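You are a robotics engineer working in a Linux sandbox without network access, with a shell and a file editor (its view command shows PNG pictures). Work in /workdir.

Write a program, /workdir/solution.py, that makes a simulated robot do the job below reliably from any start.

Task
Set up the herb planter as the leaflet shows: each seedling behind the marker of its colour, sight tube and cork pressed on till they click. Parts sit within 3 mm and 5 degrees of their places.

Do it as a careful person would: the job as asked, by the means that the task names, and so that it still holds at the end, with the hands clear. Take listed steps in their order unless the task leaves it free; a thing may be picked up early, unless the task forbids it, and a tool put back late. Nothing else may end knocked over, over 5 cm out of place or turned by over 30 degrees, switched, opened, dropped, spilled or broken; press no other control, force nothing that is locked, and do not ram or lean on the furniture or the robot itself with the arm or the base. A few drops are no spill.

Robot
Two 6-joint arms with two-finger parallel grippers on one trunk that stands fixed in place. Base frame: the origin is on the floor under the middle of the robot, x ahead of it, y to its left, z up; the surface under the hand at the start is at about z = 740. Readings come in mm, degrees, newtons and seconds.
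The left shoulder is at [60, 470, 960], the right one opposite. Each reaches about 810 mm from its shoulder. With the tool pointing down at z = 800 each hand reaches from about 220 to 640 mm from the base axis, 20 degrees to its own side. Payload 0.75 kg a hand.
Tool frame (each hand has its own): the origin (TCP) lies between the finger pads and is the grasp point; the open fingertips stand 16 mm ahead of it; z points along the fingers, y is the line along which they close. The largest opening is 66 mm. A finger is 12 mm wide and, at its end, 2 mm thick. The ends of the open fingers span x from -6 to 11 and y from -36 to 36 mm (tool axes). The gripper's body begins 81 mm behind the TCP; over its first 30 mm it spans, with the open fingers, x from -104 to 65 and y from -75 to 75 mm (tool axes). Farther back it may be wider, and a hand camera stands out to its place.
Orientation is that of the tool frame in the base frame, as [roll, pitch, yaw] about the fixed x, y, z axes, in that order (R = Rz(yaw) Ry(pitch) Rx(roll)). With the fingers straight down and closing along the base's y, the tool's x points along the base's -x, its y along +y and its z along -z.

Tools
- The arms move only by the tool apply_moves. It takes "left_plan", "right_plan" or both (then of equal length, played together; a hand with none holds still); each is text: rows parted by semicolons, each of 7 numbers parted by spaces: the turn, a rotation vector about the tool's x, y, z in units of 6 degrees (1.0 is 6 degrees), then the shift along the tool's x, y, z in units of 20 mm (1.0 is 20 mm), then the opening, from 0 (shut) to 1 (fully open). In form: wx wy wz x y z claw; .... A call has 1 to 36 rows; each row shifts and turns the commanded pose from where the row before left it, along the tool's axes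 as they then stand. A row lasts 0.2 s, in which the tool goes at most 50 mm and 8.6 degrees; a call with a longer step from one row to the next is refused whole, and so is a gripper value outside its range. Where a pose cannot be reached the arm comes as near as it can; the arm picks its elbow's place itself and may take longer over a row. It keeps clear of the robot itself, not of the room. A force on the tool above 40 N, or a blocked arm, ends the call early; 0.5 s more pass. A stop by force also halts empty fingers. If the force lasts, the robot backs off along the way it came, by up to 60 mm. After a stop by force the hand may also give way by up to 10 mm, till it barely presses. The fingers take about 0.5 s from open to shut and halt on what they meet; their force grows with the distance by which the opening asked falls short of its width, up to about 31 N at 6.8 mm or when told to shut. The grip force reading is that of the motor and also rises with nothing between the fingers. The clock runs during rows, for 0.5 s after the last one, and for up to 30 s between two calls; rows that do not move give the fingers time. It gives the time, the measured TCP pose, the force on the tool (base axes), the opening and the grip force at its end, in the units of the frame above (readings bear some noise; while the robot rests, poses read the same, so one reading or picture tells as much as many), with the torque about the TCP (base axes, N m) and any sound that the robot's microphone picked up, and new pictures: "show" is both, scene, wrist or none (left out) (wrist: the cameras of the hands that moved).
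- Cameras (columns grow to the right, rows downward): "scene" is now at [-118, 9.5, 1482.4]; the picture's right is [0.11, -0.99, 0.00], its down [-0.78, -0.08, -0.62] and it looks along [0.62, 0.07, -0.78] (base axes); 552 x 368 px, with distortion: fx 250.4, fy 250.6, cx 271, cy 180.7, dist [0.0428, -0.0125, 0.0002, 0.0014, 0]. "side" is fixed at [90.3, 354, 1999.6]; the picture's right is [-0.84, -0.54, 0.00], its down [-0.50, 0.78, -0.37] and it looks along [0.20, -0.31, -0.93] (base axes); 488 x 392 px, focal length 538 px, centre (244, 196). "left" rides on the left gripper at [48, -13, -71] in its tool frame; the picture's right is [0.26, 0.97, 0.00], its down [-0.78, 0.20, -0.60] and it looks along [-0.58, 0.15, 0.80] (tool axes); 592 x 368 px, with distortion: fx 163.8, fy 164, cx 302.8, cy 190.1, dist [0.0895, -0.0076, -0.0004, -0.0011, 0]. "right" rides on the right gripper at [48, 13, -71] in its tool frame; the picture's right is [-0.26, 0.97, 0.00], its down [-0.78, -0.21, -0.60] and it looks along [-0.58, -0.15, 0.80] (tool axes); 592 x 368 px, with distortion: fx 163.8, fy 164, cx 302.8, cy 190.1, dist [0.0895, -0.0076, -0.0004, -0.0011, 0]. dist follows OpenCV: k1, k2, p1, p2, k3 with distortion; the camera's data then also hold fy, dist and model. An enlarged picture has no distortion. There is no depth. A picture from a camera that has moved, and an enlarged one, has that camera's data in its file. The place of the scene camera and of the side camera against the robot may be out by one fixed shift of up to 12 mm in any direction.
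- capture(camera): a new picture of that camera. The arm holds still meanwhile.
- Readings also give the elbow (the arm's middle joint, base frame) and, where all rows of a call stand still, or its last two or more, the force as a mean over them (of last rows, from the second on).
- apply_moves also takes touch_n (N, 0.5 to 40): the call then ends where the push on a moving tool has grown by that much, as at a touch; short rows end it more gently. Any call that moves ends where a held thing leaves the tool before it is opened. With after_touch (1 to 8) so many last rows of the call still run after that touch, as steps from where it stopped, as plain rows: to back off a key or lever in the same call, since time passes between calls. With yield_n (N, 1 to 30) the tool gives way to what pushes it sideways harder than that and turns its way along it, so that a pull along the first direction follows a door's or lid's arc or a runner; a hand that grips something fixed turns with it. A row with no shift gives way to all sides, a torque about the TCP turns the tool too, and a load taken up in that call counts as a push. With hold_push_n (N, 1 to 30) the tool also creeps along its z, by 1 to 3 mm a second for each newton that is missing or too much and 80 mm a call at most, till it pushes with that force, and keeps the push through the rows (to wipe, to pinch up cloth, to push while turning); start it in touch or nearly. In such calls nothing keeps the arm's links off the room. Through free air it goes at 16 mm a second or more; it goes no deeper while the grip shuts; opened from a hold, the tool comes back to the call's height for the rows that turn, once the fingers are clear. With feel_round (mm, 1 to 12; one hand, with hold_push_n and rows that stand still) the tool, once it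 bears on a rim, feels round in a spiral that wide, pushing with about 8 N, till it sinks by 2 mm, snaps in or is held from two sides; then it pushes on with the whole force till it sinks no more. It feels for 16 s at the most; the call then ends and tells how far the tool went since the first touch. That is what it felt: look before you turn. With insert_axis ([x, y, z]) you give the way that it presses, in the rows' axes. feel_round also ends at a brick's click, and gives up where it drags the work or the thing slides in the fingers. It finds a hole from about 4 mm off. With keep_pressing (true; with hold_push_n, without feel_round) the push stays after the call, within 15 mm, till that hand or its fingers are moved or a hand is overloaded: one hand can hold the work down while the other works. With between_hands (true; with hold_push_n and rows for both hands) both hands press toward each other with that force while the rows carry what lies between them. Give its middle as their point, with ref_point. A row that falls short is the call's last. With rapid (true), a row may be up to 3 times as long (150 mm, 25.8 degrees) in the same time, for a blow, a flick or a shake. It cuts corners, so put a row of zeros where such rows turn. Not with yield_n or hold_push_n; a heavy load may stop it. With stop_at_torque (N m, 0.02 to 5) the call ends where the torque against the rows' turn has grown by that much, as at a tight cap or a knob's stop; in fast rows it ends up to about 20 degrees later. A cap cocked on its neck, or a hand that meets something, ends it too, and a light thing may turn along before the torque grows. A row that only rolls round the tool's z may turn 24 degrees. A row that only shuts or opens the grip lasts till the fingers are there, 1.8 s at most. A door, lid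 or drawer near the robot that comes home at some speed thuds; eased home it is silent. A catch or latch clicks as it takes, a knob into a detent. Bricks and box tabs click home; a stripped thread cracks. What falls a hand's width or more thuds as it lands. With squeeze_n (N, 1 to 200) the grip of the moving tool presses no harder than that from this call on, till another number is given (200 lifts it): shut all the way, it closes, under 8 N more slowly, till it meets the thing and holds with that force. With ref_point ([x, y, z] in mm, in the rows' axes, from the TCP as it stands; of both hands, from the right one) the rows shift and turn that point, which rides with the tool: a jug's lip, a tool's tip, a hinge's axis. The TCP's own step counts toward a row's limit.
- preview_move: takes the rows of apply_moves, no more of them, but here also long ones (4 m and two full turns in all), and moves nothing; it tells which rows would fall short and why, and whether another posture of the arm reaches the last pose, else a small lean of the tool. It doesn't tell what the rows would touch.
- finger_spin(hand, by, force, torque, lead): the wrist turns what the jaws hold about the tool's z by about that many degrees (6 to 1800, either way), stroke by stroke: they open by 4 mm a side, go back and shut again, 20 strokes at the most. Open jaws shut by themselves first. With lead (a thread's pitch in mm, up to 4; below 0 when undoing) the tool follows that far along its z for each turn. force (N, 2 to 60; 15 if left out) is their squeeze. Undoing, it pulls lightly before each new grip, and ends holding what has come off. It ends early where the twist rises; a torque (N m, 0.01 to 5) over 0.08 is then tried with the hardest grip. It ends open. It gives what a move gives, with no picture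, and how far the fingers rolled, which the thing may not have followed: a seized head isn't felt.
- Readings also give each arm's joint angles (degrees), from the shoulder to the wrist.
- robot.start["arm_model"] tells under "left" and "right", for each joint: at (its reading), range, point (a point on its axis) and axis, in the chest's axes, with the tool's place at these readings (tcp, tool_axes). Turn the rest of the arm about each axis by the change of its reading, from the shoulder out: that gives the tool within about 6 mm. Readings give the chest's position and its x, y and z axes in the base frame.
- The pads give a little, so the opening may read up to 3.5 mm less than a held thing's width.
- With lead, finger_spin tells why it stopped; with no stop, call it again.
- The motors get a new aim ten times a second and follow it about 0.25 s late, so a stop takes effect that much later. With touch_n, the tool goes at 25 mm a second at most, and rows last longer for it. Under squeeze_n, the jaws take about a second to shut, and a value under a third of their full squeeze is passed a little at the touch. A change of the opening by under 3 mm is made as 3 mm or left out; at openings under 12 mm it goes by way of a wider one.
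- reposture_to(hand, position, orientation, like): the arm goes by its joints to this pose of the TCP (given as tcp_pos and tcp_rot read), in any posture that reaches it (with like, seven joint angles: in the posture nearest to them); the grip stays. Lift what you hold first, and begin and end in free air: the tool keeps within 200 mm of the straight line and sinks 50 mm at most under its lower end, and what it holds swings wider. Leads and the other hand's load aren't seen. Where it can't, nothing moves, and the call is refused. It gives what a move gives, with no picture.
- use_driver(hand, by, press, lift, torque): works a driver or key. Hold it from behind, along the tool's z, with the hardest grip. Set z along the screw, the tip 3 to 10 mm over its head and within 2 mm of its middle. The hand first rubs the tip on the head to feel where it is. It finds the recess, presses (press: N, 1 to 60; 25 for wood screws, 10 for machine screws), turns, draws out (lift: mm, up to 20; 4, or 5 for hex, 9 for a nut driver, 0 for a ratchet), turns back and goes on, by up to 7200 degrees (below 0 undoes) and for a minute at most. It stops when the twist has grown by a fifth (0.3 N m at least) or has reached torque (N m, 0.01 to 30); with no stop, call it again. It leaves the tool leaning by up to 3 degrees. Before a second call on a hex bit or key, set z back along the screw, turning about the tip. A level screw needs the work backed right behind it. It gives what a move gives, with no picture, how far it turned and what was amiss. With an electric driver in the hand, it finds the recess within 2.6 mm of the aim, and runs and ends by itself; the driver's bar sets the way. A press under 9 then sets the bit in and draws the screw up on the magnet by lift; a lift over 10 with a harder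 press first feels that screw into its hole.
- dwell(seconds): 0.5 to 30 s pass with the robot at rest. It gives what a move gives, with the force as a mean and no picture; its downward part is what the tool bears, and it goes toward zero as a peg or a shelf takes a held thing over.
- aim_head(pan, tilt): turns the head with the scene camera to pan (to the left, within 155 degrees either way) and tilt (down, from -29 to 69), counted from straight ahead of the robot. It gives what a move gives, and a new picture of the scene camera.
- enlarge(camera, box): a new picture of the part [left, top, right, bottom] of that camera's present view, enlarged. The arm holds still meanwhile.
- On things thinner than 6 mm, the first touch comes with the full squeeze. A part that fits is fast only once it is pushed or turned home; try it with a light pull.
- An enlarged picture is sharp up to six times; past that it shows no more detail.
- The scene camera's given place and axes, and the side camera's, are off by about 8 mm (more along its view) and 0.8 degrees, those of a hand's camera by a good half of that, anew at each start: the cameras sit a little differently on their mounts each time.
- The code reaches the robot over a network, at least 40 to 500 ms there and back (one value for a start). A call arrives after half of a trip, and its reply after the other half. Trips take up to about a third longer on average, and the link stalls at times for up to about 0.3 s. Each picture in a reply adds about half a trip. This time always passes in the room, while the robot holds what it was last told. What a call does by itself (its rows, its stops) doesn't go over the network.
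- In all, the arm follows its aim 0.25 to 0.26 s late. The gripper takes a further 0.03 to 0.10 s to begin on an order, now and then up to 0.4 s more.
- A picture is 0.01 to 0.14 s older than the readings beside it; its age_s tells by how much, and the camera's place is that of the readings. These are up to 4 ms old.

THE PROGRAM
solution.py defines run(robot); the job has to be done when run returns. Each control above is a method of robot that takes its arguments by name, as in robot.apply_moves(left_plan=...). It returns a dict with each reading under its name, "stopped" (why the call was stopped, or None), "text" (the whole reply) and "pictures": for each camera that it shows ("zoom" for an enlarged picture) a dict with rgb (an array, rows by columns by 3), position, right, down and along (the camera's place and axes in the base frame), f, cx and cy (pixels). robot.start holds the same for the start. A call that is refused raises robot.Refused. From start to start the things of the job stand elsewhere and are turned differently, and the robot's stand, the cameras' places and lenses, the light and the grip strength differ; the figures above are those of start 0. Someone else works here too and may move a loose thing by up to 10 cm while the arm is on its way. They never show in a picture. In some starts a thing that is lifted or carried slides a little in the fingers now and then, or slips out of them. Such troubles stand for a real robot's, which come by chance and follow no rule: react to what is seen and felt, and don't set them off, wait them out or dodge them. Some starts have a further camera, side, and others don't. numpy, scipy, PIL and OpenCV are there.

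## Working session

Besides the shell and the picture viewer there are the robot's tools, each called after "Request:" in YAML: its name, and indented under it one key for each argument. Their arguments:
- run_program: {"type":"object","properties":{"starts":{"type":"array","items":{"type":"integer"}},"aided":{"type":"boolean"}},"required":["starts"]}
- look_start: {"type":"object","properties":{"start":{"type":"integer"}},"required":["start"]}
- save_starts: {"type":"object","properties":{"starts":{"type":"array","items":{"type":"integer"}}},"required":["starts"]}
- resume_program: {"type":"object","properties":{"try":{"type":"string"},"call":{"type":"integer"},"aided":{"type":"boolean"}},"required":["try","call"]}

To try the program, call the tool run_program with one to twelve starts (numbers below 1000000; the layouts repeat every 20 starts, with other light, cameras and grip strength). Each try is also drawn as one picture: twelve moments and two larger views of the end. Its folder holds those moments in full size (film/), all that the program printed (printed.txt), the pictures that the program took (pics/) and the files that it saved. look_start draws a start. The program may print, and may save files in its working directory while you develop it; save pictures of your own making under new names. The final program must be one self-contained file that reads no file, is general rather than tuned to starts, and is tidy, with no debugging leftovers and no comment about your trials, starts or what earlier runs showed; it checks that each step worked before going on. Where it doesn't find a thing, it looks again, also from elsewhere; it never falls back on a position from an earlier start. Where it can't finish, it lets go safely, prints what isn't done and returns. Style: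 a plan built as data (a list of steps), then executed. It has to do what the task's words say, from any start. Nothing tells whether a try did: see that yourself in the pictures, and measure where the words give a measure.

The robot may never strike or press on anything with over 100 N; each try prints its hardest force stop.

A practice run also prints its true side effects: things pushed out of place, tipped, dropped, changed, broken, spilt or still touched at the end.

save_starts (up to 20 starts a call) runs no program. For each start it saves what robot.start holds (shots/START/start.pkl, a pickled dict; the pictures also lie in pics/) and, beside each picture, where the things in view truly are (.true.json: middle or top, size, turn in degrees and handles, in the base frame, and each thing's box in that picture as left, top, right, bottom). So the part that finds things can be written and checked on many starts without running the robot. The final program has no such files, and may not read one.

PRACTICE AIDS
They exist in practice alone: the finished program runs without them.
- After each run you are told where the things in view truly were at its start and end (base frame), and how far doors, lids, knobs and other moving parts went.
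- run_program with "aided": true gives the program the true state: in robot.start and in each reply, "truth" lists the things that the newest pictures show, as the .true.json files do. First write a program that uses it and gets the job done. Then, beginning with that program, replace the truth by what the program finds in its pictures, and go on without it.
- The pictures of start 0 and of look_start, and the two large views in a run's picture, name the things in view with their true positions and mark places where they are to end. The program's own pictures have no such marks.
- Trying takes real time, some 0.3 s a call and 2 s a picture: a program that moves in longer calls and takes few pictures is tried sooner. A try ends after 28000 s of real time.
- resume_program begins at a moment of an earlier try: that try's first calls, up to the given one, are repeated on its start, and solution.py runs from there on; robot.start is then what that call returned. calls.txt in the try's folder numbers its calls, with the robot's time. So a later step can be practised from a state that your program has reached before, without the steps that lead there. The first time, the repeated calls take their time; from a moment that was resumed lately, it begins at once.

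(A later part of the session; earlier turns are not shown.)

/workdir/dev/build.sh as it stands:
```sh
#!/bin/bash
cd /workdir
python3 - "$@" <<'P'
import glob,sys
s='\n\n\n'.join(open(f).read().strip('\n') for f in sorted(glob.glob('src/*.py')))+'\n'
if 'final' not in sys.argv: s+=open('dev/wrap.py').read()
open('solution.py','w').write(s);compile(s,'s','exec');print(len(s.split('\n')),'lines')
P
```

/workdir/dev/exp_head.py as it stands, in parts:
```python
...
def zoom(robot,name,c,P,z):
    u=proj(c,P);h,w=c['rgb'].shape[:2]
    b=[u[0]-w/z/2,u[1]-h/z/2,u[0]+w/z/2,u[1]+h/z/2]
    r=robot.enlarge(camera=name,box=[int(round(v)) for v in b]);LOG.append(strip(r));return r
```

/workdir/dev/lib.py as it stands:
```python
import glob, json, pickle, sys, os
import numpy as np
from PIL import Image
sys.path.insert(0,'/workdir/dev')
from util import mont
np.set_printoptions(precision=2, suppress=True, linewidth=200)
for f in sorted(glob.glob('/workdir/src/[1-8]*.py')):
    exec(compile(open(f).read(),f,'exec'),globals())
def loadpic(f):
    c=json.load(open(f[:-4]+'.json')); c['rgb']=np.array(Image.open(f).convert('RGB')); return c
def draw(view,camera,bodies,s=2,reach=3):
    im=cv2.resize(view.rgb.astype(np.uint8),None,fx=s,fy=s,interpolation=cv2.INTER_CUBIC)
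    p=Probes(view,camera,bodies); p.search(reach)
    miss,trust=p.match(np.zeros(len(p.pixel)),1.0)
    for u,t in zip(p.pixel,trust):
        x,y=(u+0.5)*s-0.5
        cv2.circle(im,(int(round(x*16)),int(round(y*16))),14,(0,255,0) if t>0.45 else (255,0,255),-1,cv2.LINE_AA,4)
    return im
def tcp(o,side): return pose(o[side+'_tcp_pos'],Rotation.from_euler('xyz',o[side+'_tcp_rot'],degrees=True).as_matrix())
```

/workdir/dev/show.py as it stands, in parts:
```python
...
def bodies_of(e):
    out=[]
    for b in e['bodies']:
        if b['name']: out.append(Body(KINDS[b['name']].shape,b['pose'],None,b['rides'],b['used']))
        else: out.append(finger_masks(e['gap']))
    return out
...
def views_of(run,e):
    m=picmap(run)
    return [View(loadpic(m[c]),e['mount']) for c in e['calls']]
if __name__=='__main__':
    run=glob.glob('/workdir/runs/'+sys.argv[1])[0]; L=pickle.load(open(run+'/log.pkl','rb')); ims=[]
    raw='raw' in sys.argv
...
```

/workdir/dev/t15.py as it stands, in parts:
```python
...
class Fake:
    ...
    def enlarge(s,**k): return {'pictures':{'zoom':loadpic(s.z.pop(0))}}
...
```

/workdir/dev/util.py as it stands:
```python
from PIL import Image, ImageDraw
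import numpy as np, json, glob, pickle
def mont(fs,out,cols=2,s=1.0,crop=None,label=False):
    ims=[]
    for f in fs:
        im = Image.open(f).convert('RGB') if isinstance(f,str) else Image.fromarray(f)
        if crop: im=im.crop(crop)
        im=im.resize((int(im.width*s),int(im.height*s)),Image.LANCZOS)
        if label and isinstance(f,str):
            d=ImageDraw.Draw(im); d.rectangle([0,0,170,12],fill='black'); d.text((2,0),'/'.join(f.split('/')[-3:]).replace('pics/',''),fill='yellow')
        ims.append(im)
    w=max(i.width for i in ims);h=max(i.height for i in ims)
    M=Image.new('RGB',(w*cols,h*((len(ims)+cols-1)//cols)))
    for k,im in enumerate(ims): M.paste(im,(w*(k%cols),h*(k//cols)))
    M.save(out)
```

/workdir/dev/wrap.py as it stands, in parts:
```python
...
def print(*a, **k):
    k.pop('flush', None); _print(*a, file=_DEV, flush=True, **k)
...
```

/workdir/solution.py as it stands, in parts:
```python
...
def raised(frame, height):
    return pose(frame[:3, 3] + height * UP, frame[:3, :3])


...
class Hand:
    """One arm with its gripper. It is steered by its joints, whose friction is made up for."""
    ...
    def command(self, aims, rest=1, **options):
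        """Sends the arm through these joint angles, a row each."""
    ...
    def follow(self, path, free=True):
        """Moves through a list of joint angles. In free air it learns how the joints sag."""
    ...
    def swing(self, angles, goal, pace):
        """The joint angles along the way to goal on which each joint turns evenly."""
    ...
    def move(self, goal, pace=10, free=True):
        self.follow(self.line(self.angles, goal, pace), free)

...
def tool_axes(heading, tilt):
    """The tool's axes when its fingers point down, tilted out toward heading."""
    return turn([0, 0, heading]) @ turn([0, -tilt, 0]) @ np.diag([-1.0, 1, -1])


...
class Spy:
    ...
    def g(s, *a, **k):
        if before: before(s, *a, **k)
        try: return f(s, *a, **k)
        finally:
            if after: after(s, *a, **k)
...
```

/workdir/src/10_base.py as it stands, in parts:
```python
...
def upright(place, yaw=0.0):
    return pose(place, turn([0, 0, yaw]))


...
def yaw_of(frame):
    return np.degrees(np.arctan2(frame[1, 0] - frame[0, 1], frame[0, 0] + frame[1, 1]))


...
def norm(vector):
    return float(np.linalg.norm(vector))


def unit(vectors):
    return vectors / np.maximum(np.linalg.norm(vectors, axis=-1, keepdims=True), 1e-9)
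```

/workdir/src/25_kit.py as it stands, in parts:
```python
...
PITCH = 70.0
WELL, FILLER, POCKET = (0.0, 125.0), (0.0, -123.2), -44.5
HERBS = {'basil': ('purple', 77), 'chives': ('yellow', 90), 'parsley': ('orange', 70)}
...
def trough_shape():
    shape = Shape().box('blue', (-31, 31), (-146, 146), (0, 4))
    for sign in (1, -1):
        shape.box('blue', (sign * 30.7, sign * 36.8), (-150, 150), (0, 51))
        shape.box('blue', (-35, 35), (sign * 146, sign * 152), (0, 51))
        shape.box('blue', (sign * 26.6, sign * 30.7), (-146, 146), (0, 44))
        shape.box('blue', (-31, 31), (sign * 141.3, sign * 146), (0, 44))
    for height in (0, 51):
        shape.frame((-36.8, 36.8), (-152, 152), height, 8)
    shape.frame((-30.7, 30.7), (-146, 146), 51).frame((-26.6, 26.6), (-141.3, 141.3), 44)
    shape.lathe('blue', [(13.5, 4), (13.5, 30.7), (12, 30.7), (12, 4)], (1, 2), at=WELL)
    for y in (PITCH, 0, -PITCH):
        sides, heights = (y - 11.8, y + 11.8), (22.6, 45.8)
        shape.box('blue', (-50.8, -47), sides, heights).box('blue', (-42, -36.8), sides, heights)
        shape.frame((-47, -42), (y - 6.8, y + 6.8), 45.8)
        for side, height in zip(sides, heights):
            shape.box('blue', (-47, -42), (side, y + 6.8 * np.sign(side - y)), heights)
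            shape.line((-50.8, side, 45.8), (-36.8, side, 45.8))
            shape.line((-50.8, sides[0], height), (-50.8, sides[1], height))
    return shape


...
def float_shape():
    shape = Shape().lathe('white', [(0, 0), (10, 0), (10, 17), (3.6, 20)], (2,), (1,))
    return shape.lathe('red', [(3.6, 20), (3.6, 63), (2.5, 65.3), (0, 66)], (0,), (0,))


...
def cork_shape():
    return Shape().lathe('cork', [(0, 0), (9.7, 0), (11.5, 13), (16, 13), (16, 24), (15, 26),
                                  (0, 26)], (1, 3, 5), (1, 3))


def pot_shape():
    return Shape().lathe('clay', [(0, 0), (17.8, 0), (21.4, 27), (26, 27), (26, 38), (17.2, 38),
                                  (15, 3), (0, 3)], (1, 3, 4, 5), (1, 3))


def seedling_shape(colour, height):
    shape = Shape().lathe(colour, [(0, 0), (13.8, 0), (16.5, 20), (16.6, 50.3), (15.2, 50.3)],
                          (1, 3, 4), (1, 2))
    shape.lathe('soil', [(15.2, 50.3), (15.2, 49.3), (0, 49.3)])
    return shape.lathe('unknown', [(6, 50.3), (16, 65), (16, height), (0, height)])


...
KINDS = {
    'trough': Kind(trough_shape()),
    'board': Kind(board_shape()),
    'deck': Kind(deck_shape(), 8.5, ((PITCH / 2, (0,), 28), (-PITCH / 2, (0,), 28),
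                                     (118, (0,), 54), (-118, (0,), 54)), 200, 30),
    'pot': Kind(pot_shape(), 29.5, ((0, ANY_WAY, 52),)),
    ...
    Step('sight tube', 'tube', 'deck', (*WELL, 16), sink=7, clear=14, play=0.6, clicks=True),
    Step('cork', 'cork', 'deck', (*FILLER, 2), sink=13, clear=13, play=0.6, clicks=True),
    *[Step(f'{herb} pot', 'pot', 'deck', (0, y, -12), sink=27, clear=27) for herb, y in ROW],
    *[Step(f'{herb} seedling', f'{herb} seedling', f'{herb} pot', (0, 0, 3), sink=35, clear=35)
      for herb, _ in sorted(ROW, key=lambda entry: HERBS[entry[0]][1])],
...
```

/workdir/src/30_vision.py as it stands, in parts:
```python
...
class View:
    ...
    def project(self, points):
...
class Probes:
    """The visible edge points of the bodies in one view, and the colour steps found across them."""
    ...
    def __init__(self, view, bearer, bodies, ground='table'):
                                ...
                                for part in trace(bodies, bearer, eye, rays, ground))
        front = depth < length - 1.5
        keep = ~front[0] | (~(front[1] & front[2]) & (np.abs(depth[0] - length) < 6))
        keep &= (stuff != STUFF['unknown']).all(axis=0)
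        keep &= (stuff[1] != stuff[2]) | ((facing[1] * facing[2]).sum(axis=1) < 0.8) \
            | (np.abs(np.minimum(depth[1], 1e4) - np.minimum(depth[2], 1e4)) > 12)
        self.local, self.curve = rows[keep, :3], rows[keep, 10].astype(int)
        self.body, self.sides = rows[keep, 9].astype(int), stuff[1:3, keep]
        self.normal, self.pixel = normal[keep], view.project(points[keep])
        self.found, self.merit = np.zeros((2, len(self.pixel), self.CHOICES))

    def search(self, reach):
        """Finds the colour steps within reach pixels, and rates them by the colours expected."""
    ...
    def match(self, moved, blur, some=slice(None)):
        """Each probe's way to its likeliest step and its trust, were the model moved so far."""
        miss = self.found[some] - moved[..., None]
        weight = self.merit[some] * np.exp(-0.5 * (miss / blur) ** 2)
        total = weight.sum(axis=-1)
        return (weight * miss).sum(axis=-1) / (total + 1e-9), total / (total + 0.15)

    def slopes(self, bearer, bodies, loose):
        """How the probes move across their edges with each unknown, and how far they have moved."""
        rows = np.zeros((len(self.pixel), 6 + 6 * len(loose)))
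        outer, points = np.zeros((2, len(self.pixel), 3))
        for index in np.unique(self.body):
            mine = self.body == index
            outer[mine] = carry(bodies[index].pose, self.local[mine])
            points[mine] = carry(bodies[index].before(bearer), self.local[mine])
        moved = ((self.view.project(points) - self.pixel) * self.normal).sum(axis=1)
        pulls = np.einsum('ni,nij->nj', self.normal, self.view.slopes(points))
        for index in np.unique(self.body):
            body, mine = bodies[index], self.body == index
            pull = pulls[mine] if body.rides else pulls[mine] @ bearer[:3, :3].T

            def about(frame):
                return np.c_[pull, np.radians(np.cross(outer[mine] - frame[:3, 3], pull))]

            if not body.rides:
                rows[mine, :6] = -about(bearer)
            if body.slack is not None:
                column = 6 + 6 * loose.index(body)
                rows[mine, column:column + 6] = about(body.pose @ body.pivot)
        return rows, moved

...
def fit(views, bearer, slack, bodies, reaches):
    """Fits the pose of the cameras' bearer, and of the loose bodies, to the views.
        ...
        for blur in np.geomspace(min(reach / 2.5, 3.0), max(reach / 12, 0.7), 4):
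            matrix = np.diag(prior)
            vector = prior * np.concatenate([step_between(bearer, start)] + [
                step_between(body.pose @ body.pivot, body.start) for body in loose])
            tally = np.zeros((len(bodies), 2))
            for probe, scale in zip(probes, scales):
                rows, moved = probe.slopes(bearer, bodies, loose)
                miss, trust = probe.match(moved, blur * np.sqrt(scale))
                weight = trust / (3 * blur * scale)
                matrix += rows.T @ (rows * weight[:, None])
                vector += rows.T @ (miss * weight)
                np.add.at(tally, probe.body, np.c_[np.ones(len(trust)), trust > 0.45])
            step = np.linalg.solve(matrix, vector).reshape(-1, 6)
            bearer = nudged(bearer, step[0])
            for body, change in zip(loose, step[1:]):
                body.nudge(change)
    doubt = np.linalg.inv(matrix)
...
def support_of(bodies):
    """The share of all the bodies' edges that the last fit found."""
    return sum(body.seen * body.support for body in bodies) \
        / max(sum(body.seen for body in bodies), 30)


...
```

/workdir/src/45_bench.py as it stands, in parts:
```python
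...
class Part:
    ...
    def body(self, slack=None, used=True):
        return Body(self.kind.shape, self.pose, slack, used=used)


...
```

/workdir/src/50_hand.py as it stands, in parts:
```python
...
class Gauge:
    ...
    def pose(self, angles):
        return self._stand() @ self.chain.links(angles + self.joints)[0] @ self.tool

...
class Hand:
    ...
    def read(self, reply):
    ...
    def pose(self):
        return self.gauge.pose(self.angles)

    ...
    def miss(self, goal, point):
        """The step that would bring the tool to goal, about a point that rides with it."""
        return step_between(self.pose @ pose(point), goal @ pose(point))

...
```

View /workdir/dev/o.png

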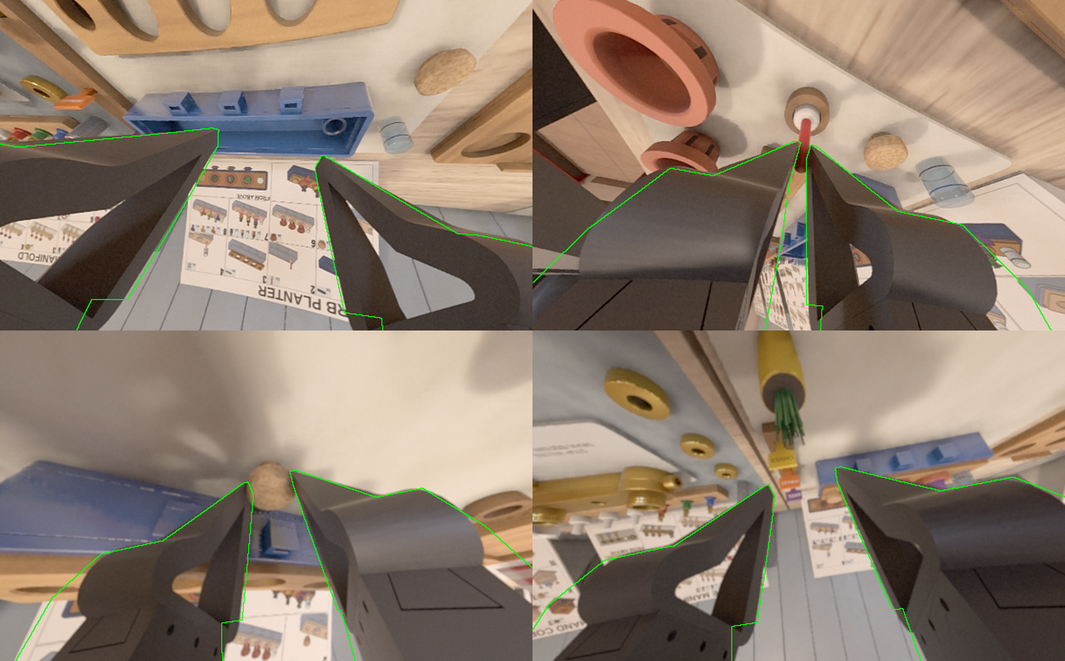

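```bash
cd /workdir; python3 - <<'E'
s=open('src/30_vision.py').read()
s=s.replace("""        self.normal, self.pixel = normal[keep], view.project(points[keep])
""","""        self.normal, self.pixel = normal[keep], view.project(points[keep])
        self.gain = np.abs(gain[keep])
""")
s=s.replace("""    def slopes(self, bearer, bodies, loose):""","""    def weights(self, trust, scale):
        \"\"\"The probes' weights. Those on one edge share its errors, so they count as few.\"\"\"
        edge = self.body * 1000 + self.curve
        shared = np.bincount(edge, trust)[edge] / 2.5
        return trust / (0.2 * scale + shared * ((0.15 * self.gain) ** 2 + (0.15 * scale) ** 2))

    def slopes(self, bearer, bodies, loose):""")
s=s.replace("weight = trust / (3 * blur * scale)","weight = probe.weights(trust, scale)")
open('src/30_vision.py','w').write(s)
E
cat > dev/ba.py <<'E'
"""bundle adjustment of curve offsets"""
from show import *
from multiprocessing import Pool
from collections import defaultdict
def family(n): return n.split()[-1]
def one(a):
    run,e=a
    V=views_of(run,e); B=bodies_of(e)
    for b,q in zip(B,e['bodies']):
        if q['name']:
            b.slack=np.array((2,2,2,2,2,2.) if q['rides'] else (1.5,1.5,0,0,0,1) if q['pose'][2,3]<753 else (1.5,1.5,1,.3,.3,1))
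            if not q['rides']:
                z=q['pose'][2,3]; z=752 if z<754.5 else z
                b.pose=upright((*q['pose'][:2,3],z),yaw_of(q['pose']))
            b.pivot=pose(q['pivot']); b.start=b.pose@b.pivot
    X,_=fit(V,e['out'][0],(3,3,3,1,1,1),B,(3,2))
    if support_of(B)<0.8: return None
    loose=[b for b in B if b.slack is not None]; n=6+6*len(loose)
    cols={}; A=[];Bm=[];r=[];W=[]
    for v in V:
        sc=min(v.focal[0]/V[0].focal[0],3); p=Probes(v,X,B); p.search(np.ceil(2.5*sc))
        rows,moved=p.slopes(X,B,loose); miss,trust=p.match(moved,1.0*np.sqrt(sc))
        for i in np.flatnonzero((trust>0.4)&(p.gain>0.9)):
            b=B[p.body[i]]; name=e['bodies'][p.body[i]]['name']
            if b.support<0.6: continue
            k=6+6*loose.index(b); pull=rows[i,k:k+3]@b.pose[:3,:3]
            c=p.curve[i]; nc=len(b.shape.curves)
            if c<nc:
                P=b.shape.curves[c][0]; ring=len(P)>=24 and norm(P[0]-P[-1])<2 and np.ptp(P[:,0])>3; ctr=P.mean(0)
                rad=unit((p.local[i]-ctr)*(1,1,0))@pull if ring else 0
                if ring and norm(ctr[:2])<0.01 and family(name)!='deck': pull=pull*(0,0,1)
            else:
                z=p.local[i,2]; c=-1-[j for j,l in enumerate(b.shape.limbs) if l[3]-.01<=z<=l[5]+.01][0]; l=b.shape.limbs[-1-c]; f=(z-l[3])/(l[5]-l[3])
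                rad=unit(p.local[i]*(1,1,0))@pull; pull=np.array([rad*(1-f),rad*f,0]); rad=0
            key=(family(name),int(c)); j=cols.setdefault(key,len(cols))
            A.append(rows[i]);Bm.append((j,*pull,rad));r.append(miss[i]);W.append((j,trust[i],p.gain[i],sc))
    if not A: return None
    A=np.array(A);r=np.array(r);W=np.array(W);j=W[:,0].astype(int);cnt=np.bincount(j,W[:,1])
    w=W[:,1]/(0.2*W[:,3]+cnt[j]/2.5*((0.08*W[:,2])**2+(0.15*W[:,3])**2))
    C=np.zeros((len(r),4*len(cols)))
    for i,q in enumerate(Bm): C[i,4*int(q[0]):4*int(q[0])+4]=q[1:]
    pr=1/np.maximum(np.concatenate([(5,5,5,2,2,2)]+[b.slack for b in loose]),1e-3)**2
    H=np.linalg.inv(A.T@(A*w[:,None])+np.diag(pr)); AC=A.T@(C*w[:,None])
    return list(cols),C.T@(C*w[:,None])-AC.T@H@AC, C.T@(w*r)-AC.T@H@(A.T@(w*r))
if __name__=='__main__':
    jobs=[]; fams=sys.argv[1].split(',')
    for r in sys.argv[2:]:
        for run in glob.glob('/workdir/runs/'+r):
            for e in pickle.load(open(run+'/log.pkl','rb')):
                if e['tag'] and not(e['tag']=='left' and run.endswith('018_start1') and e['calls'][0]>75) and any(b['name'] and family(b['name']) in fams and b['seen']>100 for b in e['bodies']): jobs.append((run,e))
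    jobs=jobs[::len(jobs)//130+1]
    R=[x for x in Pool(2).map(one,jobs) if x]; print(len(jobs),len(R))
    keys=sorted({k for x in R for k in x[0]}); ix={k:i for i,k in enumerate(keys)}
    H=np.eye(4*len(keys))/0.6**2; g=np.zeros(4*len(keys))
    for ks,h,b in R:
        I=np.concatenate([4*ix[k]+np.arange(4) for k in ks]); H[np.ix_(I,I)]+=h; g[I]+=b
    S=np.linalg.inv(H); x=(S@g).reshape(-1,4); sd=np.sqrt(np.diag(S)).reshape(-1,4)
    shapes={family(n):k.shape for n,k in KINDS.items()}
    for k,o,s in zip(keys,x,sd):
        if k[0] not in fams or s.min()>0.3: continue
        sh=shapes[k[0]]
        if k[1]<0: l=sh.limbs[-1-k[1]]; print(k[0],'limb',l[2:],'-> r0 %.2f r1 %.2f'%(l[2]+o[0],l[4]+o[1])); continue
        P=sh.curves[k[1]][0]; c=P.mean(0); ring=len(P)>=24 and norm(P[0]-P[-1])<2 and np.ptp(P[:,0])>3
        c4=np.r_[c,norm(P[0]-c) if ring else 0]
        print(k[0],' '.join('%s %.1f%s'%(n,c4[i],'%+.2f'%o[i] if s[i]<0.4 else '') for i,n in enumerate('xyzr') if (ring or i<3 and (np.ptp(P[:,i])<0.1 or abs(c[i])>1))and not(ring and i<2 and s[i]>0.55)))
E
cd dev; time python3 ba.py trough,deck '018_*' 012_start0
```

```text
85 82
deck x -30.0-0.01 z 0.0+0.22
deck x 30.0+0.44 z 0.0+1.19
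deck y -145.0-0.10 z 0.0
deck y 145.0+0.53 z 0.0+0.22
deck x -30.0-0.12 z 15.0-0.53
deck x 30.0-0.26 z 15.0+0.23
deck y -145.0-0.14 z 15.0+0.37
deck y 145.0+0.34 z 15.0-0.00
deck x -0.0+0.09 y 70.0+0.26 z 0.0+0.08 r 21.6-0.07
deck x -0.0-0.09 y 70.0+0.26 z 15.0-0.16 r 21.6-0.06
deck x -0.0+0.21 y -0.0-0.04 z 0.0+0.00 r 21.6-0.12
deck x -0.0-0.13 y -0.0-0.08 z 15.0-0.07 r 21.6-0.03
deck x -0.0+0.19 y -70.0-0.39 z 0.0-0.07 r 21.6-0.04
deck x -0.0-0.08 y -70.0-0.32 z 15.0-0.18 r 21.6-0.16
deck x -0.0+0.12 y -123.2-0.32 z 0.0+0.45 r 11.8-0.21
deck x -0.0-0.08 y -123.2-0.32 z 15.0-0.01 r 11.8-0.05
deck x 0.0-0.11 y 125.0+0.22 z 21.0-0.26 r 8.4+0.01
deck x -0.0-0.21 y 125.0+0.19 z 23.0-0.18 r 5.6-0.09
trough x -36.8-0.02 z 0.0+0.55
trough y -152.0-0.39 z 0.0
trough y 152.0+0.03 z 0.0+0.59
trough x -36.8-0.10 z 51.0-0.04
trough x 36.8-0.17 z 51.0+0.05
trough y -152.0-0.17 z 51.0-0.05
trough y 152.0+0.20 z 51.0-0.08
trough x -30.7-0.21 z 51.0+0.16
trough x 30.7-0.00 z 51.0-0.06
trough y -146.0-0.31 z 51.0-0.57
trough y 146.0+0.22 z 51.0+0.12
trough x -26.6+0.06 z 44.0-0.14
trough x 26.6-0.49 z 44.0+0.28
trough y -141.3+0.03 z 44.0-0.37
trough y 141.3-0.03 z 44.0+0.07
trough x 0.0-0.08 y 125.0+0.05 z 30.7-0.19 r 13.5-0.07
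trough x -0.0-0.05 y 125.0+0.18 z 30.7-0.00 r 12.0+0.07
trough x -47.0-0.18 y 70.0 z 45.8+0.04
trough x -42.0+0.08 y 70.0 z 45.8-0.03
trough x -44.5 y 63.2+0.20 z 45.8+0.02
trough x -44.5 y 76.8+0.03 z 45.8-0.04
trough x -43.8 y 58.2+0.17 z 45.8-0.06
trough x -50.8+0.08 y 70.0 z 22.6-0.20
trough x -43.8 y 81.8+0.14 z 45.8-0.04
trough x -50.8-0.03 y 70.0 z 45.8-0.07
trough x -47.0-0.25 z 45.8+0.31
trough x -42.0+0.09 z 45.8+0.02
trough x -44.5 y -6.8+0.07 z 45.8+0.06
trough x -44.5 y 6.8-0.03 z 45.8-0.10
trough x -43.8 y -11.8+0.07 z 45.8+0.05
trough x -50.8+0.03 z 22.6-0.02
trough x -43.8 y 11.8-0.05 z 45.8-0.03
trough x -50.8-0.01 z 45.8+0.07
trough x -47.0-0.28 y -70.0 z 45.8+0.33
trough x -42.0+0.04 y -70.0 z 45.8-0.02
trough x -44.5 y -76.8-0.06 z 45.8-0.01
trough x -44.5 y -63.2-0.20 z 45.8-0.06
trough x -43.8 y -81.8-0.15 z 45.8-0.01
trough x -50.8+0.03 y -70.0 z 22.6-0.09
trough x -43.8 y -58.2-0.14 z 45.8-0.24
trough x -50.8-0.05 y -70.0 z 45.8-0.04
real	1m10.777s
user	2m14.948s
sys	0m0.858s
```

```bash
cd /workdir/dev; python3 ba.py pot,seedling,cork,tube,float,marker,board '018_*' 012_start0; ./lg 018_start0 200 330 | grep -v "^ *#[0-9]* fit" | head -70
```

```text
82 79
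board x -170.0+0.44 z 0.0-0.67
board x 170.0-0.23 z 0.0-0.22
board y 235.0-0.27 z 0.0+0.06
board x -60.0+0.72 y -205.1 z 16.0-0.23
board x 30.0 y -223.0+0.00 z 16.0-0.04
board x 30.0 y -187.3-0.41 z 16.0-0.59
board x 30.0 y -187.3+0.05 z 0.0+0.31
board x -40.0+0.06 y 200.0-0.11 z 0.0+0.83 r 17.8-0.11
board x -40.0+0.13 y 200.0-0.25 z 12.3+0.01 r 17.8+0.01
board x -40.0+0.10 y 200.0-0.10 z 12.3+0.07 r 11.3-0.24
cork limb (16, 13, 16, 24) -> r0 15.99 r1 15.98
cork limb (9.7, 0, 11.5, 13) -> r0 10.27 r1 11.94
cork z 0.0+0.52 r 9.7+0.53
cork z 13.0-0.42 r 16.0+0.00
cork z 26.0-0.35 r 15.0-0.07
float limb (3.6, 20, 3.6, 63) -> r0 3.77 r1 3.85
float limb (10, 0, 10, 17) -> r0 10.00 r1 9.94
float z 17.0+0.19 r 10.0-0.07
float z 20.0-0.02 r 3.6+0.22
marker x -2.0+0.03 y -6.0+0.18 z 15.9
marker x -2.0+0.12 y -12.0 z 31.8-0.05
marker x -2.0+0.15 y -18.0+0.11 z 42.9
marker x -2.0-0.12 z 54.0-0.06
marker x -2.0+0.00 y 18.0-0.18 z 42.9
marker x -2.0-0.09 y 12.0 z 31.8+0.29
marker x -2.0+0.08 y 6.0-0.19 z 15.9
marker x 2.0-0.18 y -6.0-0.27 z 15.9
marker x 2.0+0.07 y -18.0 z 42.9
marker x 2.0-0.00 z 54.0+0.01
marker x 2.0-0.19 y 18.0-0.14 z 42.9
marker x 2.0-0.11 y 12.0 z 31.8+0.00
marker x 2.0+0.10 y 6.0-0.12 z 15.9
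pot limb (26, 27, 26, 38) -> r0 25.99 r1 25.96
pot limb (17.8, 0, 21.4, 27) -> r0 18.19 r1 20.92
pot z 0.0+0.58 r 17.8+0.46
pot z 27.0-0.42 r 26.0-0.05
pot z 38.0-0.00 r 26.0-0.04
pot z 38.0-0.66 r 17.2+0.05
seedling limb (16.5, 20, 16.6, 50.3) -> r0 16.22 r1 16.84
seedling limb (13.8, 0, 16.5, 20) -> r0 14.30 r1 15.99
seedling z 0.0+0.08 r 13.8+0.24
seedling z 50.3-0.32 r 16.6-0.05
seedling z 50.3-0.44 r 15.2+0.08
tube limb (12.7, 0, 12.7, 44) -> r0 12.60 r1 12.77
tube z 0.0+0.28 r 12.7-0.09
tube z 44.0-0.18 r 12.7+0.03
#203 settle 8 [-0.2 1.5 -5.5 0.3 -0.5 0.2]
#204 lower 13.0 [-0.7 1.1 -8.3 0.1 -0.1 0] F [-1.6 1.6 5.6]
#206 off seat [-0.6 0 0.8 0.1 0.3 -0.5] gap 30.2 F [-1.6 1.6 5.6]
#207 lower 2.8 [0.5 -0.5 0 -0.2 -0.2 0] F [-1.6 2 6.2]
#209 off seat [-0.5 -0.1 1 0.1 0.8 -0.3] gap 30.2 F [-1.6 2 6.2]
#212 off seat [-0.7 0 0.9 0.2 1.4 -0.3] gap 30.2 F [3 -4 1.8]
#216 off seat [-0.5 0 0 1.4 3.5 -0.3] gap 40.2 F [0.5 -1.2 -2.6]
#216 FETCH cork [424.7 -21.3 752] -> cork right cost 0.8 h40 t15 y-1 t 315.2
#221 settle 2 [0.5 1 1.2 0.2 -0.2 -0.2]
#226 settle 2 [-0.3 0.6 0.7 -0.2 -0.1 0.1]
#227 shut 30.2
#230 PUT cork gap 30.2
#233 off seat [1.8 -6.1 23.9 -4.7 3.9 0.6] gap 30.2 F [-0.2 0 0.2]
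#236 off seat [-2.6 1.7 15.5 -0.6 -0.2 0.9] gap 30.2 F [5.5 3.2 -1.6]
#244 settle 8 [-0.3 -0.3 -1.7 -0.2 0.5 -0.1]
#245 lower 9.2 [2.9 1.2 -3.6 0.4 -0.5 0.1] F [0.7 -0.1 0.2]
#247 off seat [3.4 1.9 14.3 0.8 -0.9 0] gap 30.2 F [0.7 -0.1 0.2]
#251 off seat [0.5 1.4 21.7 0.1 0.1 -0.3] gap 30.2 F [1.7 0.9 0.7]
#259 settle 8 [-1 0.2 -3.5 0.4 0 0.1]
#260 lower 11.0 [-0.6 -0.1 -6.5 0.1 0 0.4] F [1 0.8 2.1]
#262 off seat [-0.2 -0.5 12.8 -0.4 -0.1 0.3] gap 30.2 F [1 0.8 2.1]
#266 off seat [1.4 1.3 20.8 1.3 -3 0.5] gap 30.2 F [2 1.4 1.2]
#269 settle 3 [0 -0.4 1.1 0.3 0 0]
#270 lower 6.4 [0.3 0.3 -3.3 0.1 -0.1 0] F [0 0.3 4.4]
#272 off seat [0.7 0.1 12.4 -1.2 0.2 0.4] gap 30.2 F [0 0.3 4.4]
#276 off seat [-0.7 0.7 18.6 0.8 -2 0.4] gap 30.2 F [2.9 1.9 0.6]
#284 settle 8 [0.5 0.3 0.4 0.4 -0.6 -0.2]
#285 lower 7.1 [0.3 -1 -5 0.3 -0.5 -0.1] F [0.5 0.9 2.5]
#287 off seat [-1.3 -1.9 11.6 -2.3 4.3 -0.4] gap 30.2 F [0.5 0.9 2.5]
#291 off seat [0.3 2.7 18.3 1 -0.5 -0.2] gap 30.2 F [4.6 3.8 -2.4]
#299 settle 8 [0.9 0.4 -1.7 -0.3 0.4 0.2]
#300 lower 9.2 [0.9 0.5 -6.9 0.2 -0.1 0.1] F [-0.6 -1 2.3]
#302 off seat [0 0.3 11.4 0.8 -0.5 -0.2] gap 30.2 F [-0.6 -1 2.3]
#306 off seat [0.3 0.9 19.1 0.4 0.4 -0.5] gap 30.2 F [4.7 4.7 -1]
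#312 settle 6 [-0.1 0.6 -0.4 -0.3 0.1 0.3]
#313 lower 7.9 [1.6 2.5 -3.6 0.5 -0.6 0.3] F [0.4 0.5 1.5]
#315 off seat [2 2.1 13.2 1.2 -0.6 -0.2] gap 30.2 F [0.4 0.5 1.5]
#317 lower 25.8 [2.9 3 -11.4 1 -1 0.2] F [-3.1 -2.5 11.8]
#319 off seat [3.2 1.9 12.8 0.8 -1.6 0] gap 30.2 F [-3.1 -2.5 11.8]
#320 push 8 [-3.3 -3.2 -7.6 -0.7 0.7 0.2] F [2.1 1.7 1.7]
#321 push 12 [-3 -3.2 -2.4 -0.8 0.6 0.5] F [2.9 0.7 12.9]
#322 push 16 [-2.8 -3.2 -0.2 -0.8 0.5 1.1] F [2.2 1.3 20.5]
#323 push 20 [-3 -3.2 0 -1 0.5 1.1] F [1.2 0.9 21.2]
#324 push 24 [-3 -3.2 -0.1 -1 0.4 1.2] F [5.1 4.1 28.4]
#325 push 28 [-3 -3.1 0.1 -1 0.4 1.3] F [6.6 4.2 32.5]
#328 off seat [-0.5 -1.7 4.2 -0.2 -0.9 1.8] gap 30.2 F [-1.6 -0.8 0.8]
```

```bash
cd /workdir; python3 - <<'E'
s=open('src/25_kit.py').read()
s=s.replace("""[(0, 0), (9.7, 0), (11.5, 13), (16, 13), (16, 24), (15, 26),
                                  (0, 26)]""","""[(0, 0), (10.2, 0.3), (11.8, 12.5), (16, 12.5), (16, 24),
                                  (15, 25.7), (0, 26)]""")
s=s.replace("""[(0, 0), (17.8, 0), (21.4, 27), (26, 27), (26, 38), (17.2, 38),
                                  (15, 3), (0, 3)]""","""[(0, 0), (18.2, 0.3), (21, 26.3), (26, 26.3), (26, 38),
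                                  (17.2, 37.6), (15, 4), (0, 4)]""")
s=s.replace("""[(0, 0), (13.8, 0), (16.5, 20), (16.6, 50.3), (15.2, 50.3)]""","""[(0, 0), (14.1, 0), (16.1, 20), (16.6, 50), (15.2, 50)]""")
s=s.replace("[(15.2, 50.3), (15.2, 49.3), (0, 49.3)]","[(15.2, 50), (15.2, 49), (0, 49)]").replace("[(6, 50.3),","[(6, 50),")
s=s.replace("(3.6, 20)], (2,)","(3.8, 20)], (2,)").replace("[(3.6, 20), (3.6, 63)","[(3.8, 20), (3.8, 63)")
s=s.replace("(-50.8, -47)","(-50.8, -47.3)").replace("(-42, -36.8)","(-41.9, -36.8)").replace("(-47, -42)","(-47.3, -41.9)").replace("y - 6.8, y + 6.8","y - 6.7, y + 6.7").replace("y + 6.8 *","y + 6.7 *").replace("-123.2), -44.5","-123.3), -44.6")
s=s.replace("(0, y, -12), sink=27, clear=27","(0, y, -10.5), sink=25.5, clear=26").replace("(0, 0, 3), sink=35, clear=35","(0, 0, 4), sink=34, clear=34").replace("(*FILLER, 2), sink=13, clear=13","(*FILLER, 4), sink=11, clear=11")
open('src/25_kit.py','w').write(s)
E
dev/build.sh; cat >> solution.py <<'E'
def run(robot):
    np.set_printoptions(precision=2)
    h=Hand(robot,'right')
    for place,hd,tl in (((465,0,930),0,40),((510,-128,930),40,15)):
        g=pose(place,tool_axes(hd,tl))
        h.follow(h.swing(h.angles,raised(g,20),35)); h.move(g,5)
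        print('angles',h.angles,'lag',h.aim-h.angles,'strain',h.strain,'sag',h.sag)
        def step(ch):
            a=h.angles;p=h.pose; h.command([h.aim+ch]); print(np.array(ch),'->',h.angles-a,'lag',h.aim-h.angles,(h.pose-p)[:3,3])
        step(-h.strain*h.PLAY*(1,0,1,0,0,0))
        for i in range(12): step((0,0.15,0,0,0,0))
        a=h.angles; robot.dwell(seconds=8); h.command([]); print('dwell',h.angles-a)
        for i in range(4): step((0,0.15,0,0,0,0))
        for s in (1,1,1,-1,-1,-1,-1,1,1,1,1): step((0,0,0,0.12*s,0.12*s,0.12*s))
E
```

```text
1647 lines
```

Request:
run_program:
  starts: [0]

```text
start 0: the program ran to its end; ended at 86 s after 64 calls; force stops 0; side effects: none; picture: runs/019_start0/film.png
truly, at the start (base frame, mm): level float middle [390.0, 195.0, 785.0], turned -90.0 degrees; bamboo deck middle [394.0, -5.0, 763.0], turned -90.0 degrees; slotted plant pot middle [305.0, 190.0, 771.0], turned -90.0 degrees; basil seedling middle [305.0, -123.0, 790.0], turned -90.0 degrees; basil marker middle [530.0, -210.0, 779.0], turned -90.0 degrees; slotted plant pot middle [305.0, 107.0, 771.0], turned -90.0 degrees; chives seedling middle [305.0, -193.0, 797.0], turned -90.0 degrees; chives marker middle [390.0, -210.0, 779.0], turned -90.0 degrees; slotted plant pot middle [305.0, 24.0, 771.0], turned -90.0 degrees; parsley seedling middle [305.0, -53.0, 787.0], turned -90.0 degrees; parsley marker middle [460.0, -210.0, 779.0], turned -90.0 degrees; clear sight tube middle [535.0, 195.0, 774.0], turned -90.0 degrees; cork stopper middle [465.0, 197.0, 765.0], turned -90.0 degrees; potting board middle [430.0, -5.0, 754.0], turned -90.0 degrees; blue planter trough middle [503.0, -5.0, 777.0], turned -90.0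 degrees; knurled gland nut middle [333.0, -325.0, 747.0], turned -90.0 degrees
truly, at the end (base frame, mm): level float middle [390.0, 195.0, 785.0], turned -90.0 degrees; bamboo deck middle [394.0, -5.0, 763.0], turned -90.0 degrees; slotted plant pot middle [305.0, 190.0, 771.0], turned -90.0 degrees; basil seedling middle [305.0, -123.0, 790.0], turned -90.0 degrees; basil marker middle [530.0, -210.0, 779.0], turned -90.0 degrees; slotted plant pot middle [305.0, 107.0, 771.0], turned -90.0 degrees; chives seedling middle [305.0, -193.0, 797.0], turned -90.0 degrees; chives marker middle [390.0, -210.0, 779.0], turned -90.0 degrees; slotted plant pot middle [305.0, 24.0, 771.0], turned -90.0 degrees; parsley seedling middle [305.0, -53.0, 787.0], turned -90.0 degrees; parsley marker middle [460.0, -210.0, 779.0], turned -90.0 degrees; clear sight tube middle [535.0, 195.0, 774.0], turned -90.0 degrees; cork stopper middle [465.0, 197.0, 765.0], turned -90.0 degrees; blue planter trough middle [503.0, -5.0, 777.0], turned -90.0 degrees; potting board middle [430.0, -5.0, 754.0], turned -90.0 degrees; gauze strainer middle [534.0, -322.0, 768.0], turned -90.0 degrees
```

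```bash
cd /workdir; dev/lg 019_start0 | sed 's/ 0\./ ./g; s/-0\./-./g; s/\[0\./[./g'
```

```text
angles [59.53 44.18 56.17 -38.42 62.49 72.36] lag [-.12 -.09 .8 -.33 -.22 .33] strain [-.47 1 1 -1 -1 1] sag [-.04 -.51 .31 -.21 -.31 .16]
[.07 0 -.38 0 0 0] -> [-.03 .02 -.12 .11 .19 -.36] lag [-.02 -.09 .51 -.43 -.39 .67] [.1 -.4 .2]
[0 .15 0 0 0 0] -> [.02 .02 .03 -.08 -.19 .39] lag [-.04 .04 .48 -.35 -.2 .29] [.1 .6 -.1]
[0 .15 0 0 0 0] -> [.01 .04 .15 -.07 -.15 .15] lag [-.05 .14 .34 -.29 -.06 .15] [-.1 0 -1.2]
[0 .15 0 0 0 0] -> [.01 .01 .07 -.03 -.05 .06] lag [-.06 .28 .29 -.26 -.01 .1] [-.1 0 -.4]
[0 .15 0 0 0 0] -> [-.06 .04 -.02 .14 -.09 -.18] lag [0 .39 .31 -.39 .07 .29] [.3 0 -.5]
[0 .15 0 0 0 0] -> [.03 .53 -.03 -.03 .23 .01] lag [-.03 0 .35 -.36 -.16 .28] [-.5 -.8 -5.6]
[0 .15 0 0 0 0] -> [.01 -.03 .11 -.14 -.09 .12] lag [-.04 .18 .25 -.22 -.07 .17] [.1 -.1 -.1]
[0 .15 0 0 0 0] -> [-.01 .05 -.06 .02 -.04 .05] lag [-.02 .27 .32 -.24 -.04 .12] [.2 .2 -.2]
[0 .15 0 0 0 0] -> [-.01 .03 -.01 -.02 .02 -.07] lag [-.02 .39 .34 -.22 -.06 .19] [.1 -.1 -.2]
[0 .15 0 0 0 0] -> [.01 .36 .08 -.04 .02 .04] lag [-.03 .17 .27 -.18 -.08 .16] [-.3 -.5 -4.3]
[0 .15 0 0 0 0] -> [-.02 -.03 .07 -.01 -.04 .01] lag [-.01 .35 .22 -.17 -.03 .16] [.1 -.2 -.1]
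[0 .15 0 0 0 0] -> [.01 .23 .03 -.03 -.04 .08] lag [-.01 .26 .2 -.14 .01 .08] [-.1 -.1 -2.6]
[0 .15 0 0 0 0] -> [.01 .11 -.01 -.07 .03 .1] lag [-.03 .29 .22 -.07 -.02 -.01] [0 -.1 -1]
dwell [-.02 .22 -.14 .15 .12 -.12]
[0 .15 0 0 0 0] -> [-.01 .02 .17 -.08 -.12 .06] lag [0 .2 .2 -.14 -.02 .06] [0 -.3 -1.1]
[0 .15 0 0 0 0] -> [.01 .29 -.07 .15 .18 -.1] lag [-.01 .05 .27 -.29 -.2 .16] [-.6 -.4 -3.1]
[0 .15 0 0 0 0] -> [0 -.01 .01 .01 -.04 .07] lag [-.01 .2 .27 -.3 -.17 .1] [0 .1 0]
[0 .15 0 0 0 0] -> [-.05 .12 -.09 .09 .01 -.15] lag [.04 .23 .38 -.39 -.18 .25] [.3 -.1 -.9]
[0 0 0 .12 .12 .12] -> [0 .01 .02 -.01 -.02 .02] lag [.04 .21 .37 -.26 -.04 .36] [0 0 -.2]
[0 0 0 .12 .12 .12] -> [.03 .27 .1 -.04 .49 .23] lag [.01 -.07 .29 -.1 -.42 .25] [-.9 -2 -3.7]
[0 0 0 .12 .12 .12] -> [-.01 .01 -.02 .01 0 -.02] lag [.02 -.09 .32 .02 -.31 .39] [.1 0 0]
[0 0 0 -.12 -.12 -.12] -> [.01 .02 -.04 .01 .02 -.01] lag [.01 -.1 .35 -.11 -.44 .28] [0 .1 0]
[0 0 0 -.12 -.12 -.12] -> [-.01 -.02 .06 .01 -.07 .09] lag [.02 -.08 .28 -.24 -.49 .06] [0 0 -.1]
[0 0 0 -.12 -.12 -.12] -> [-.01 .07 -.16 .04 -.31 -.14] lag [.03 -.14 .43 -.4 -.29 .08] [.5 1.5 .3]
[0 0 0 -.12 -.12 -.12] -> [.01 .02 -.02 -.03 .03 -.45] lag [.02 -.15 .44 -.49 -.43 .4] [0 0 0]
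[0 0 0 .12 .12 .12] -> [-.01 .01 -.01 .02 -.05 .06] lag [.03 -.17 .46 -.38 -.27 .46] [.1 .1 -.1]
[0 0 0 .12 .12 .12] -> [0 .03 .18 .06 -.16 .16] lag [.02 -.2 .29 -.32 .01 .42] [-.4 0 -1.4]
[0 0 0 .12 .12 .12] -> [-.01 -.02 .07 0 -.03 .41] lag [.04 -.19 .23 -.2 .15 .14] [0 -.2 -.2]
[0 0 0 .12 .12 .12] -> [-.01 -.03 .11 -.03 -.05 .2] lag [.05 -.17 .13 -.05 .31 .06] [0 -.3 -.3]
angles [36.97 34.33 65.3 .95 65.75 -3.36] lag [.27 .16 .63 -.51 -.48 -.14] strain [1 1 1 -1 -1 -1] sag [.13 -.51 .14 -.38 -.35 .05]
[-.14 0 -.38 0 0 0] -> [-.01 .12 -.08 .02 -.24 -.41] lag [.14 .05 .32 -.53 -.24 .27] [.9 .6 -.5]
[0 .15 0 0 0 0] -> [.02 -.05 .24 -.03 -.29 .13] lag [.11 .24 .09 -.51 .05 .14] [-.1 .1 -.7]
[0 .15 0 0 0 0] -> [-.02 .11 .18 -.12 0 .02] lag [.13 .27 -.07 -.38 .04 .11] [-.3 -1 -2.2]
[0 .15 0 0 0 0] -> [.08 .13 -.01 -.15 .17 .14] lag [.05 .28 -.05 -.23 -.13 -.04] [-.7 -.1 -1.4]
[0 .15 0 0 0 0] -> [0 .04 -.04 .01 -.1 0] lag [.05 .38 0 -.23 -.04 -.04] [.4 .3 -.1]
[0 .15 0 0 0 0] -> [0 .21 .05 -.01 -.06 0] lag [.04 .31 -.03 -.22 .01 -.04] [-.1 -.1 -2.3]
[0 .15 0 0 0 0] -> [.01 .29 -.05 .09 .07 -.03] lag [.03 .16 .04 -.3 -.06 -.02] [-.4 .2 -2.6]
[0 .15 0 0 0 0] -> [0 0 .01 0 -.02 0] lag [.02 .3 .04 -.3 -.05 -.03] [0 0 -.1]
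[0 .15 0 0 0 0] -> [-.01 .19 .04 -.01 -.03 -.01] lag [.03 .25 .02 -.29 -.03 -.02] [-.1 -.2 -2.1]
[0 .15 0 0 0 0] -> [-.03 .03 -.01 .12 -.01 -.08] lag [.06 .36 .04 -.4 -.02 .05] [0 .1 -.2]
[0 .15 0 0 0 0] -> [.03 .11 .06 -.04 -.07 .14] lag [.02 .39 0 -.36 .05 -.1] [-.2 .1 -1.4]
[0 .15 0 0 0 0] -> [0 .09 -.11 -.01 .12 .01] lag [.02 .44 .12 -.35 -.08 -.11] [0 0 -.3]
[0 .15 0 0 0 0] -> [-.03 .38 0 -.13 .12 .02] lag [.05 .21 .14 -.22 -.21 -.13] [-.1 -1 -3.8]
dwell [.06 .13 -.02 -.1 -.02 0]
[0 .15 0 0 0 0] -> [.01 0 .07 -.02 -.17 .12] lag [-.02 .21 .11 -.09 -.02 -.25] [.2 .2 -.3]
[0 .15 0 0 0 0] -> [-.03 -.01 .02 .12 0 -.08] lag [0 .36 .1 -.21 -.02 -.18] [-.1 0 0]
[0 .15 0 0 0 0] -> [0 .02 .17 0 -.18 0] lag [0 .49 -.05 -.21 .15 -.18] [-.1 -.1 -1]
[0 .15 0 0 0 0] -> [.03 .15 0 -.01 -.04 .03] lag [-.02 .48 -.03 -.19 .19 -.21] [-.1 .2 -1.4]
[0 0 0 .12 .12 .12] -> [-.02 .14 -.05 -.01 .11 -.01] lag [-.01 .34 .03 -.06 .2 -.08] [-.1 -.3 -1.2]
[0 0 0 .12 .12 .12] -> [0 .13 .1 .37 .49 -.06] lag [-.01 .2 -.06 -.31 -.18 .09] [-2.5 -.4 -2.2]
[0 0 0 .12 .12 .12] -> [-.04 0 -.01 .12 .01 -.09] lag [.02 .19 -.05 -.3 -.08 .3] [0 0 0]
[0 0 0 -.12 -.12 -.12] -> [.03 .26 -.2 -.02 .14 .04] lag [-.01 -.06 .14 -.4 -.33 .14] [0 .3 -1.5]
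[0 0 0 -.12 -.12 -.12] -> [0 .04 -.1 0 .05 0] lag [0 -.1 .24 -.53 -.5 .03] [.2 .1 .1]
[0 0 0 -.12 -.12 -.12] -> [0 -.07 .06 -.29 -.31 .02] lag [0 -.03 .17 -.37 -.3 -.11] [1.2 -.2 .5]
[0 0 0 -.12 -.12 -.12] -> [0 .01 .01 0 -.02 0] lag [0 -.04 .15 -.49 -.4 -.22] [0 0 -.1]
[0 0 0 .12 .12 .12] -> [-.01 .02 -.03 0 .01 -.01] lag [.01 -.06 .19 -.37 -.3 -.1] [.1 0 0]
[0 0 0 .12 .12 .12] -> [.01 0 0 -.02 0 .12] lag [0 -.06 .19 -.22 -.18 -.1] [0 0 0]
[0 0 0 .12 .12 .12] -> [.01 .03 .02 .08 .36 -.02] lag [-.02 -.09 .18 -.18 -.43 .03] [-1.3 -.5 -.6]
[0 0 0 .12 .12 .12] -> [-.03 -.01 .06 .23 -.44 -.03] lag [.01 -.08 .13 -.28 .12 .18] [.7 1.1 .1]
```

```bash
cd /workdir; dev/build.sh; cat >> solution.py <<'E'
def run(robot):
    for g in (42,34,28,24,18):
        r=robot.apply_moves(right_plan='; '.join(['0 0 0 0 0 0 %f'%(g/66)]*3),show='none')
        print(g,r['right_finger_gap'],r['right_grip_force'],r['right_tcp_pos'],r['right_tcp_rot'],r['right_contact_force'])
        if g in(42,28,24,18): robot.enlarge(camera='right',box=[200,110,400,235])
E
```

```text
1647 lines
```

Request:
resume_program:
  try: "018_start3"
  call: 59

```text
start 3: the program ran to its end; ended at 121 s after 9 calls; force stops 0; side effects: none; picture: runs/020_start3/film.png
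truly, at the start (base frame, mm): level float middle [390.0, 145.0, 785.0], turned -90.0 degrees; bamboo deck middle [394.0, -55.0, 763.0], turned -90.0 degrees; slotted plant pot middle [305.0, 140.0, 771.0], turned -90.0 degrees; basil seedling middle [305.0, -173.0, 790.0], turned -90.0 degrees; basil marker middle [530.0, -260.0, 779.0], turned -90.0 degrees; slotted plant pot middle [305.0, 57.0, 771.0], turned -90.0 degrees; chives seedling middle [305.0, -243.0, 797.0], turned -90.0 degrees; chives marker middle [390.0, -260.0, 779.0], turned -90.0 degrees; slotted plant pot middle [305.0, -26.0, 771.0], turned -90.0 degrees; parsley seedling middle [305.0, -103.0, 787.0], turned -90.0 degrees; parsley marker middle [460.0, -260.0, 779.0], turned -90.0 degrees; clear sight tube middle [535.0, 145.0, 774.0], turned -90.0 degrees; cork stopper middle [465.0, 147.0, 765.0], turned -90.0 degrees; potting board middle [430.0, -55.0, 754.0], turned -90.0 degrees; knurled gland nut middle [333.0, -375.0, 747.0], turned -90.0 degrees; knurled gland nut middle [402.0, -375.0, 747.0], turned -90.0 degrees
truly, at the end (base frame, mm): level float middle [510.0, 68.0, 792.0], turned -88.0 degrees; bamboo deck middle [394.0, -55.0, 763.0], turned -90.0 degrees; slotted plant pot middle [305.0, 140.0, 771.0], turned -90.0 degrees; basil seedling middle [305.0, -173.0, 790.0], turned -90.0 degrees; basil marker middle [530.0, -260.0, 779.0], turned -90.0 degrees; slotted plant pot middle [305.0, 57.0, 771.0], turned -90.0 degrees; chives seedling middle [305.0, -243.0, 797.0], turned -90.0 degrees; chives marker middle [390.0, -260.0, 779.0], turned -90.0 degrees; slotted plant pot middle [305.0, -26.0, 771.0], turned -90.0 degrees; parsley seedling middle [305.0, -103.0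, 787.0], turned -90.0 degrees; parsley marker middle [460.0, -260.0, 779.0], turned -90.0 degrees; clear sight tube middle [535.0, 145.0, 774.0], turned -90.0 degrees; cork stopper middle [465.0, 147.0, 765.0], turned -90.0 degrees; potting board middle [430.0, -55.0, 754.0], turned -90.0 degrees; blue planter trough middle [503.0, -55.0, 777.0], turned -90.0 degrees; knurled gland nut middle [402.0, -375.0, 747.0], turned -90.0 degrees
```

```bash
cd /workdir; cat runs/020_start3/dev.txt; cd dev; python3 -c "
from util import *
mont(sorted(glob.glob('../runs/020_start3/pics/*zoom.png'))[-4:],'o.png',2,1)"
```

```text
42 42.1 0.0 [396.5, -97.4, 788.5] [178.6, 6.2, 175.4] [-0.8, -1.7, 1.2]
34 33.8 0.0 [395.9, -98.1, 787.5] [178.8, 6.1, 175.7] [0.5, 0.9, 0.6]
28 28.1 0.0 [395.8, -98.1, 787.3] [178.8, 6.1, 176.0] [-0.8, -1.0, 1.9]
24 24.1 0.0 [395.7, -98.2, 787.2] [178.8, 6.1, 176.0] [-1.0, -1.3, 1.4]
18 18.0 0.0 [395.7, -98.2, 787.1] [178.8, 6.1, 176.0] [-1.4, -2.4, 1.0]
```

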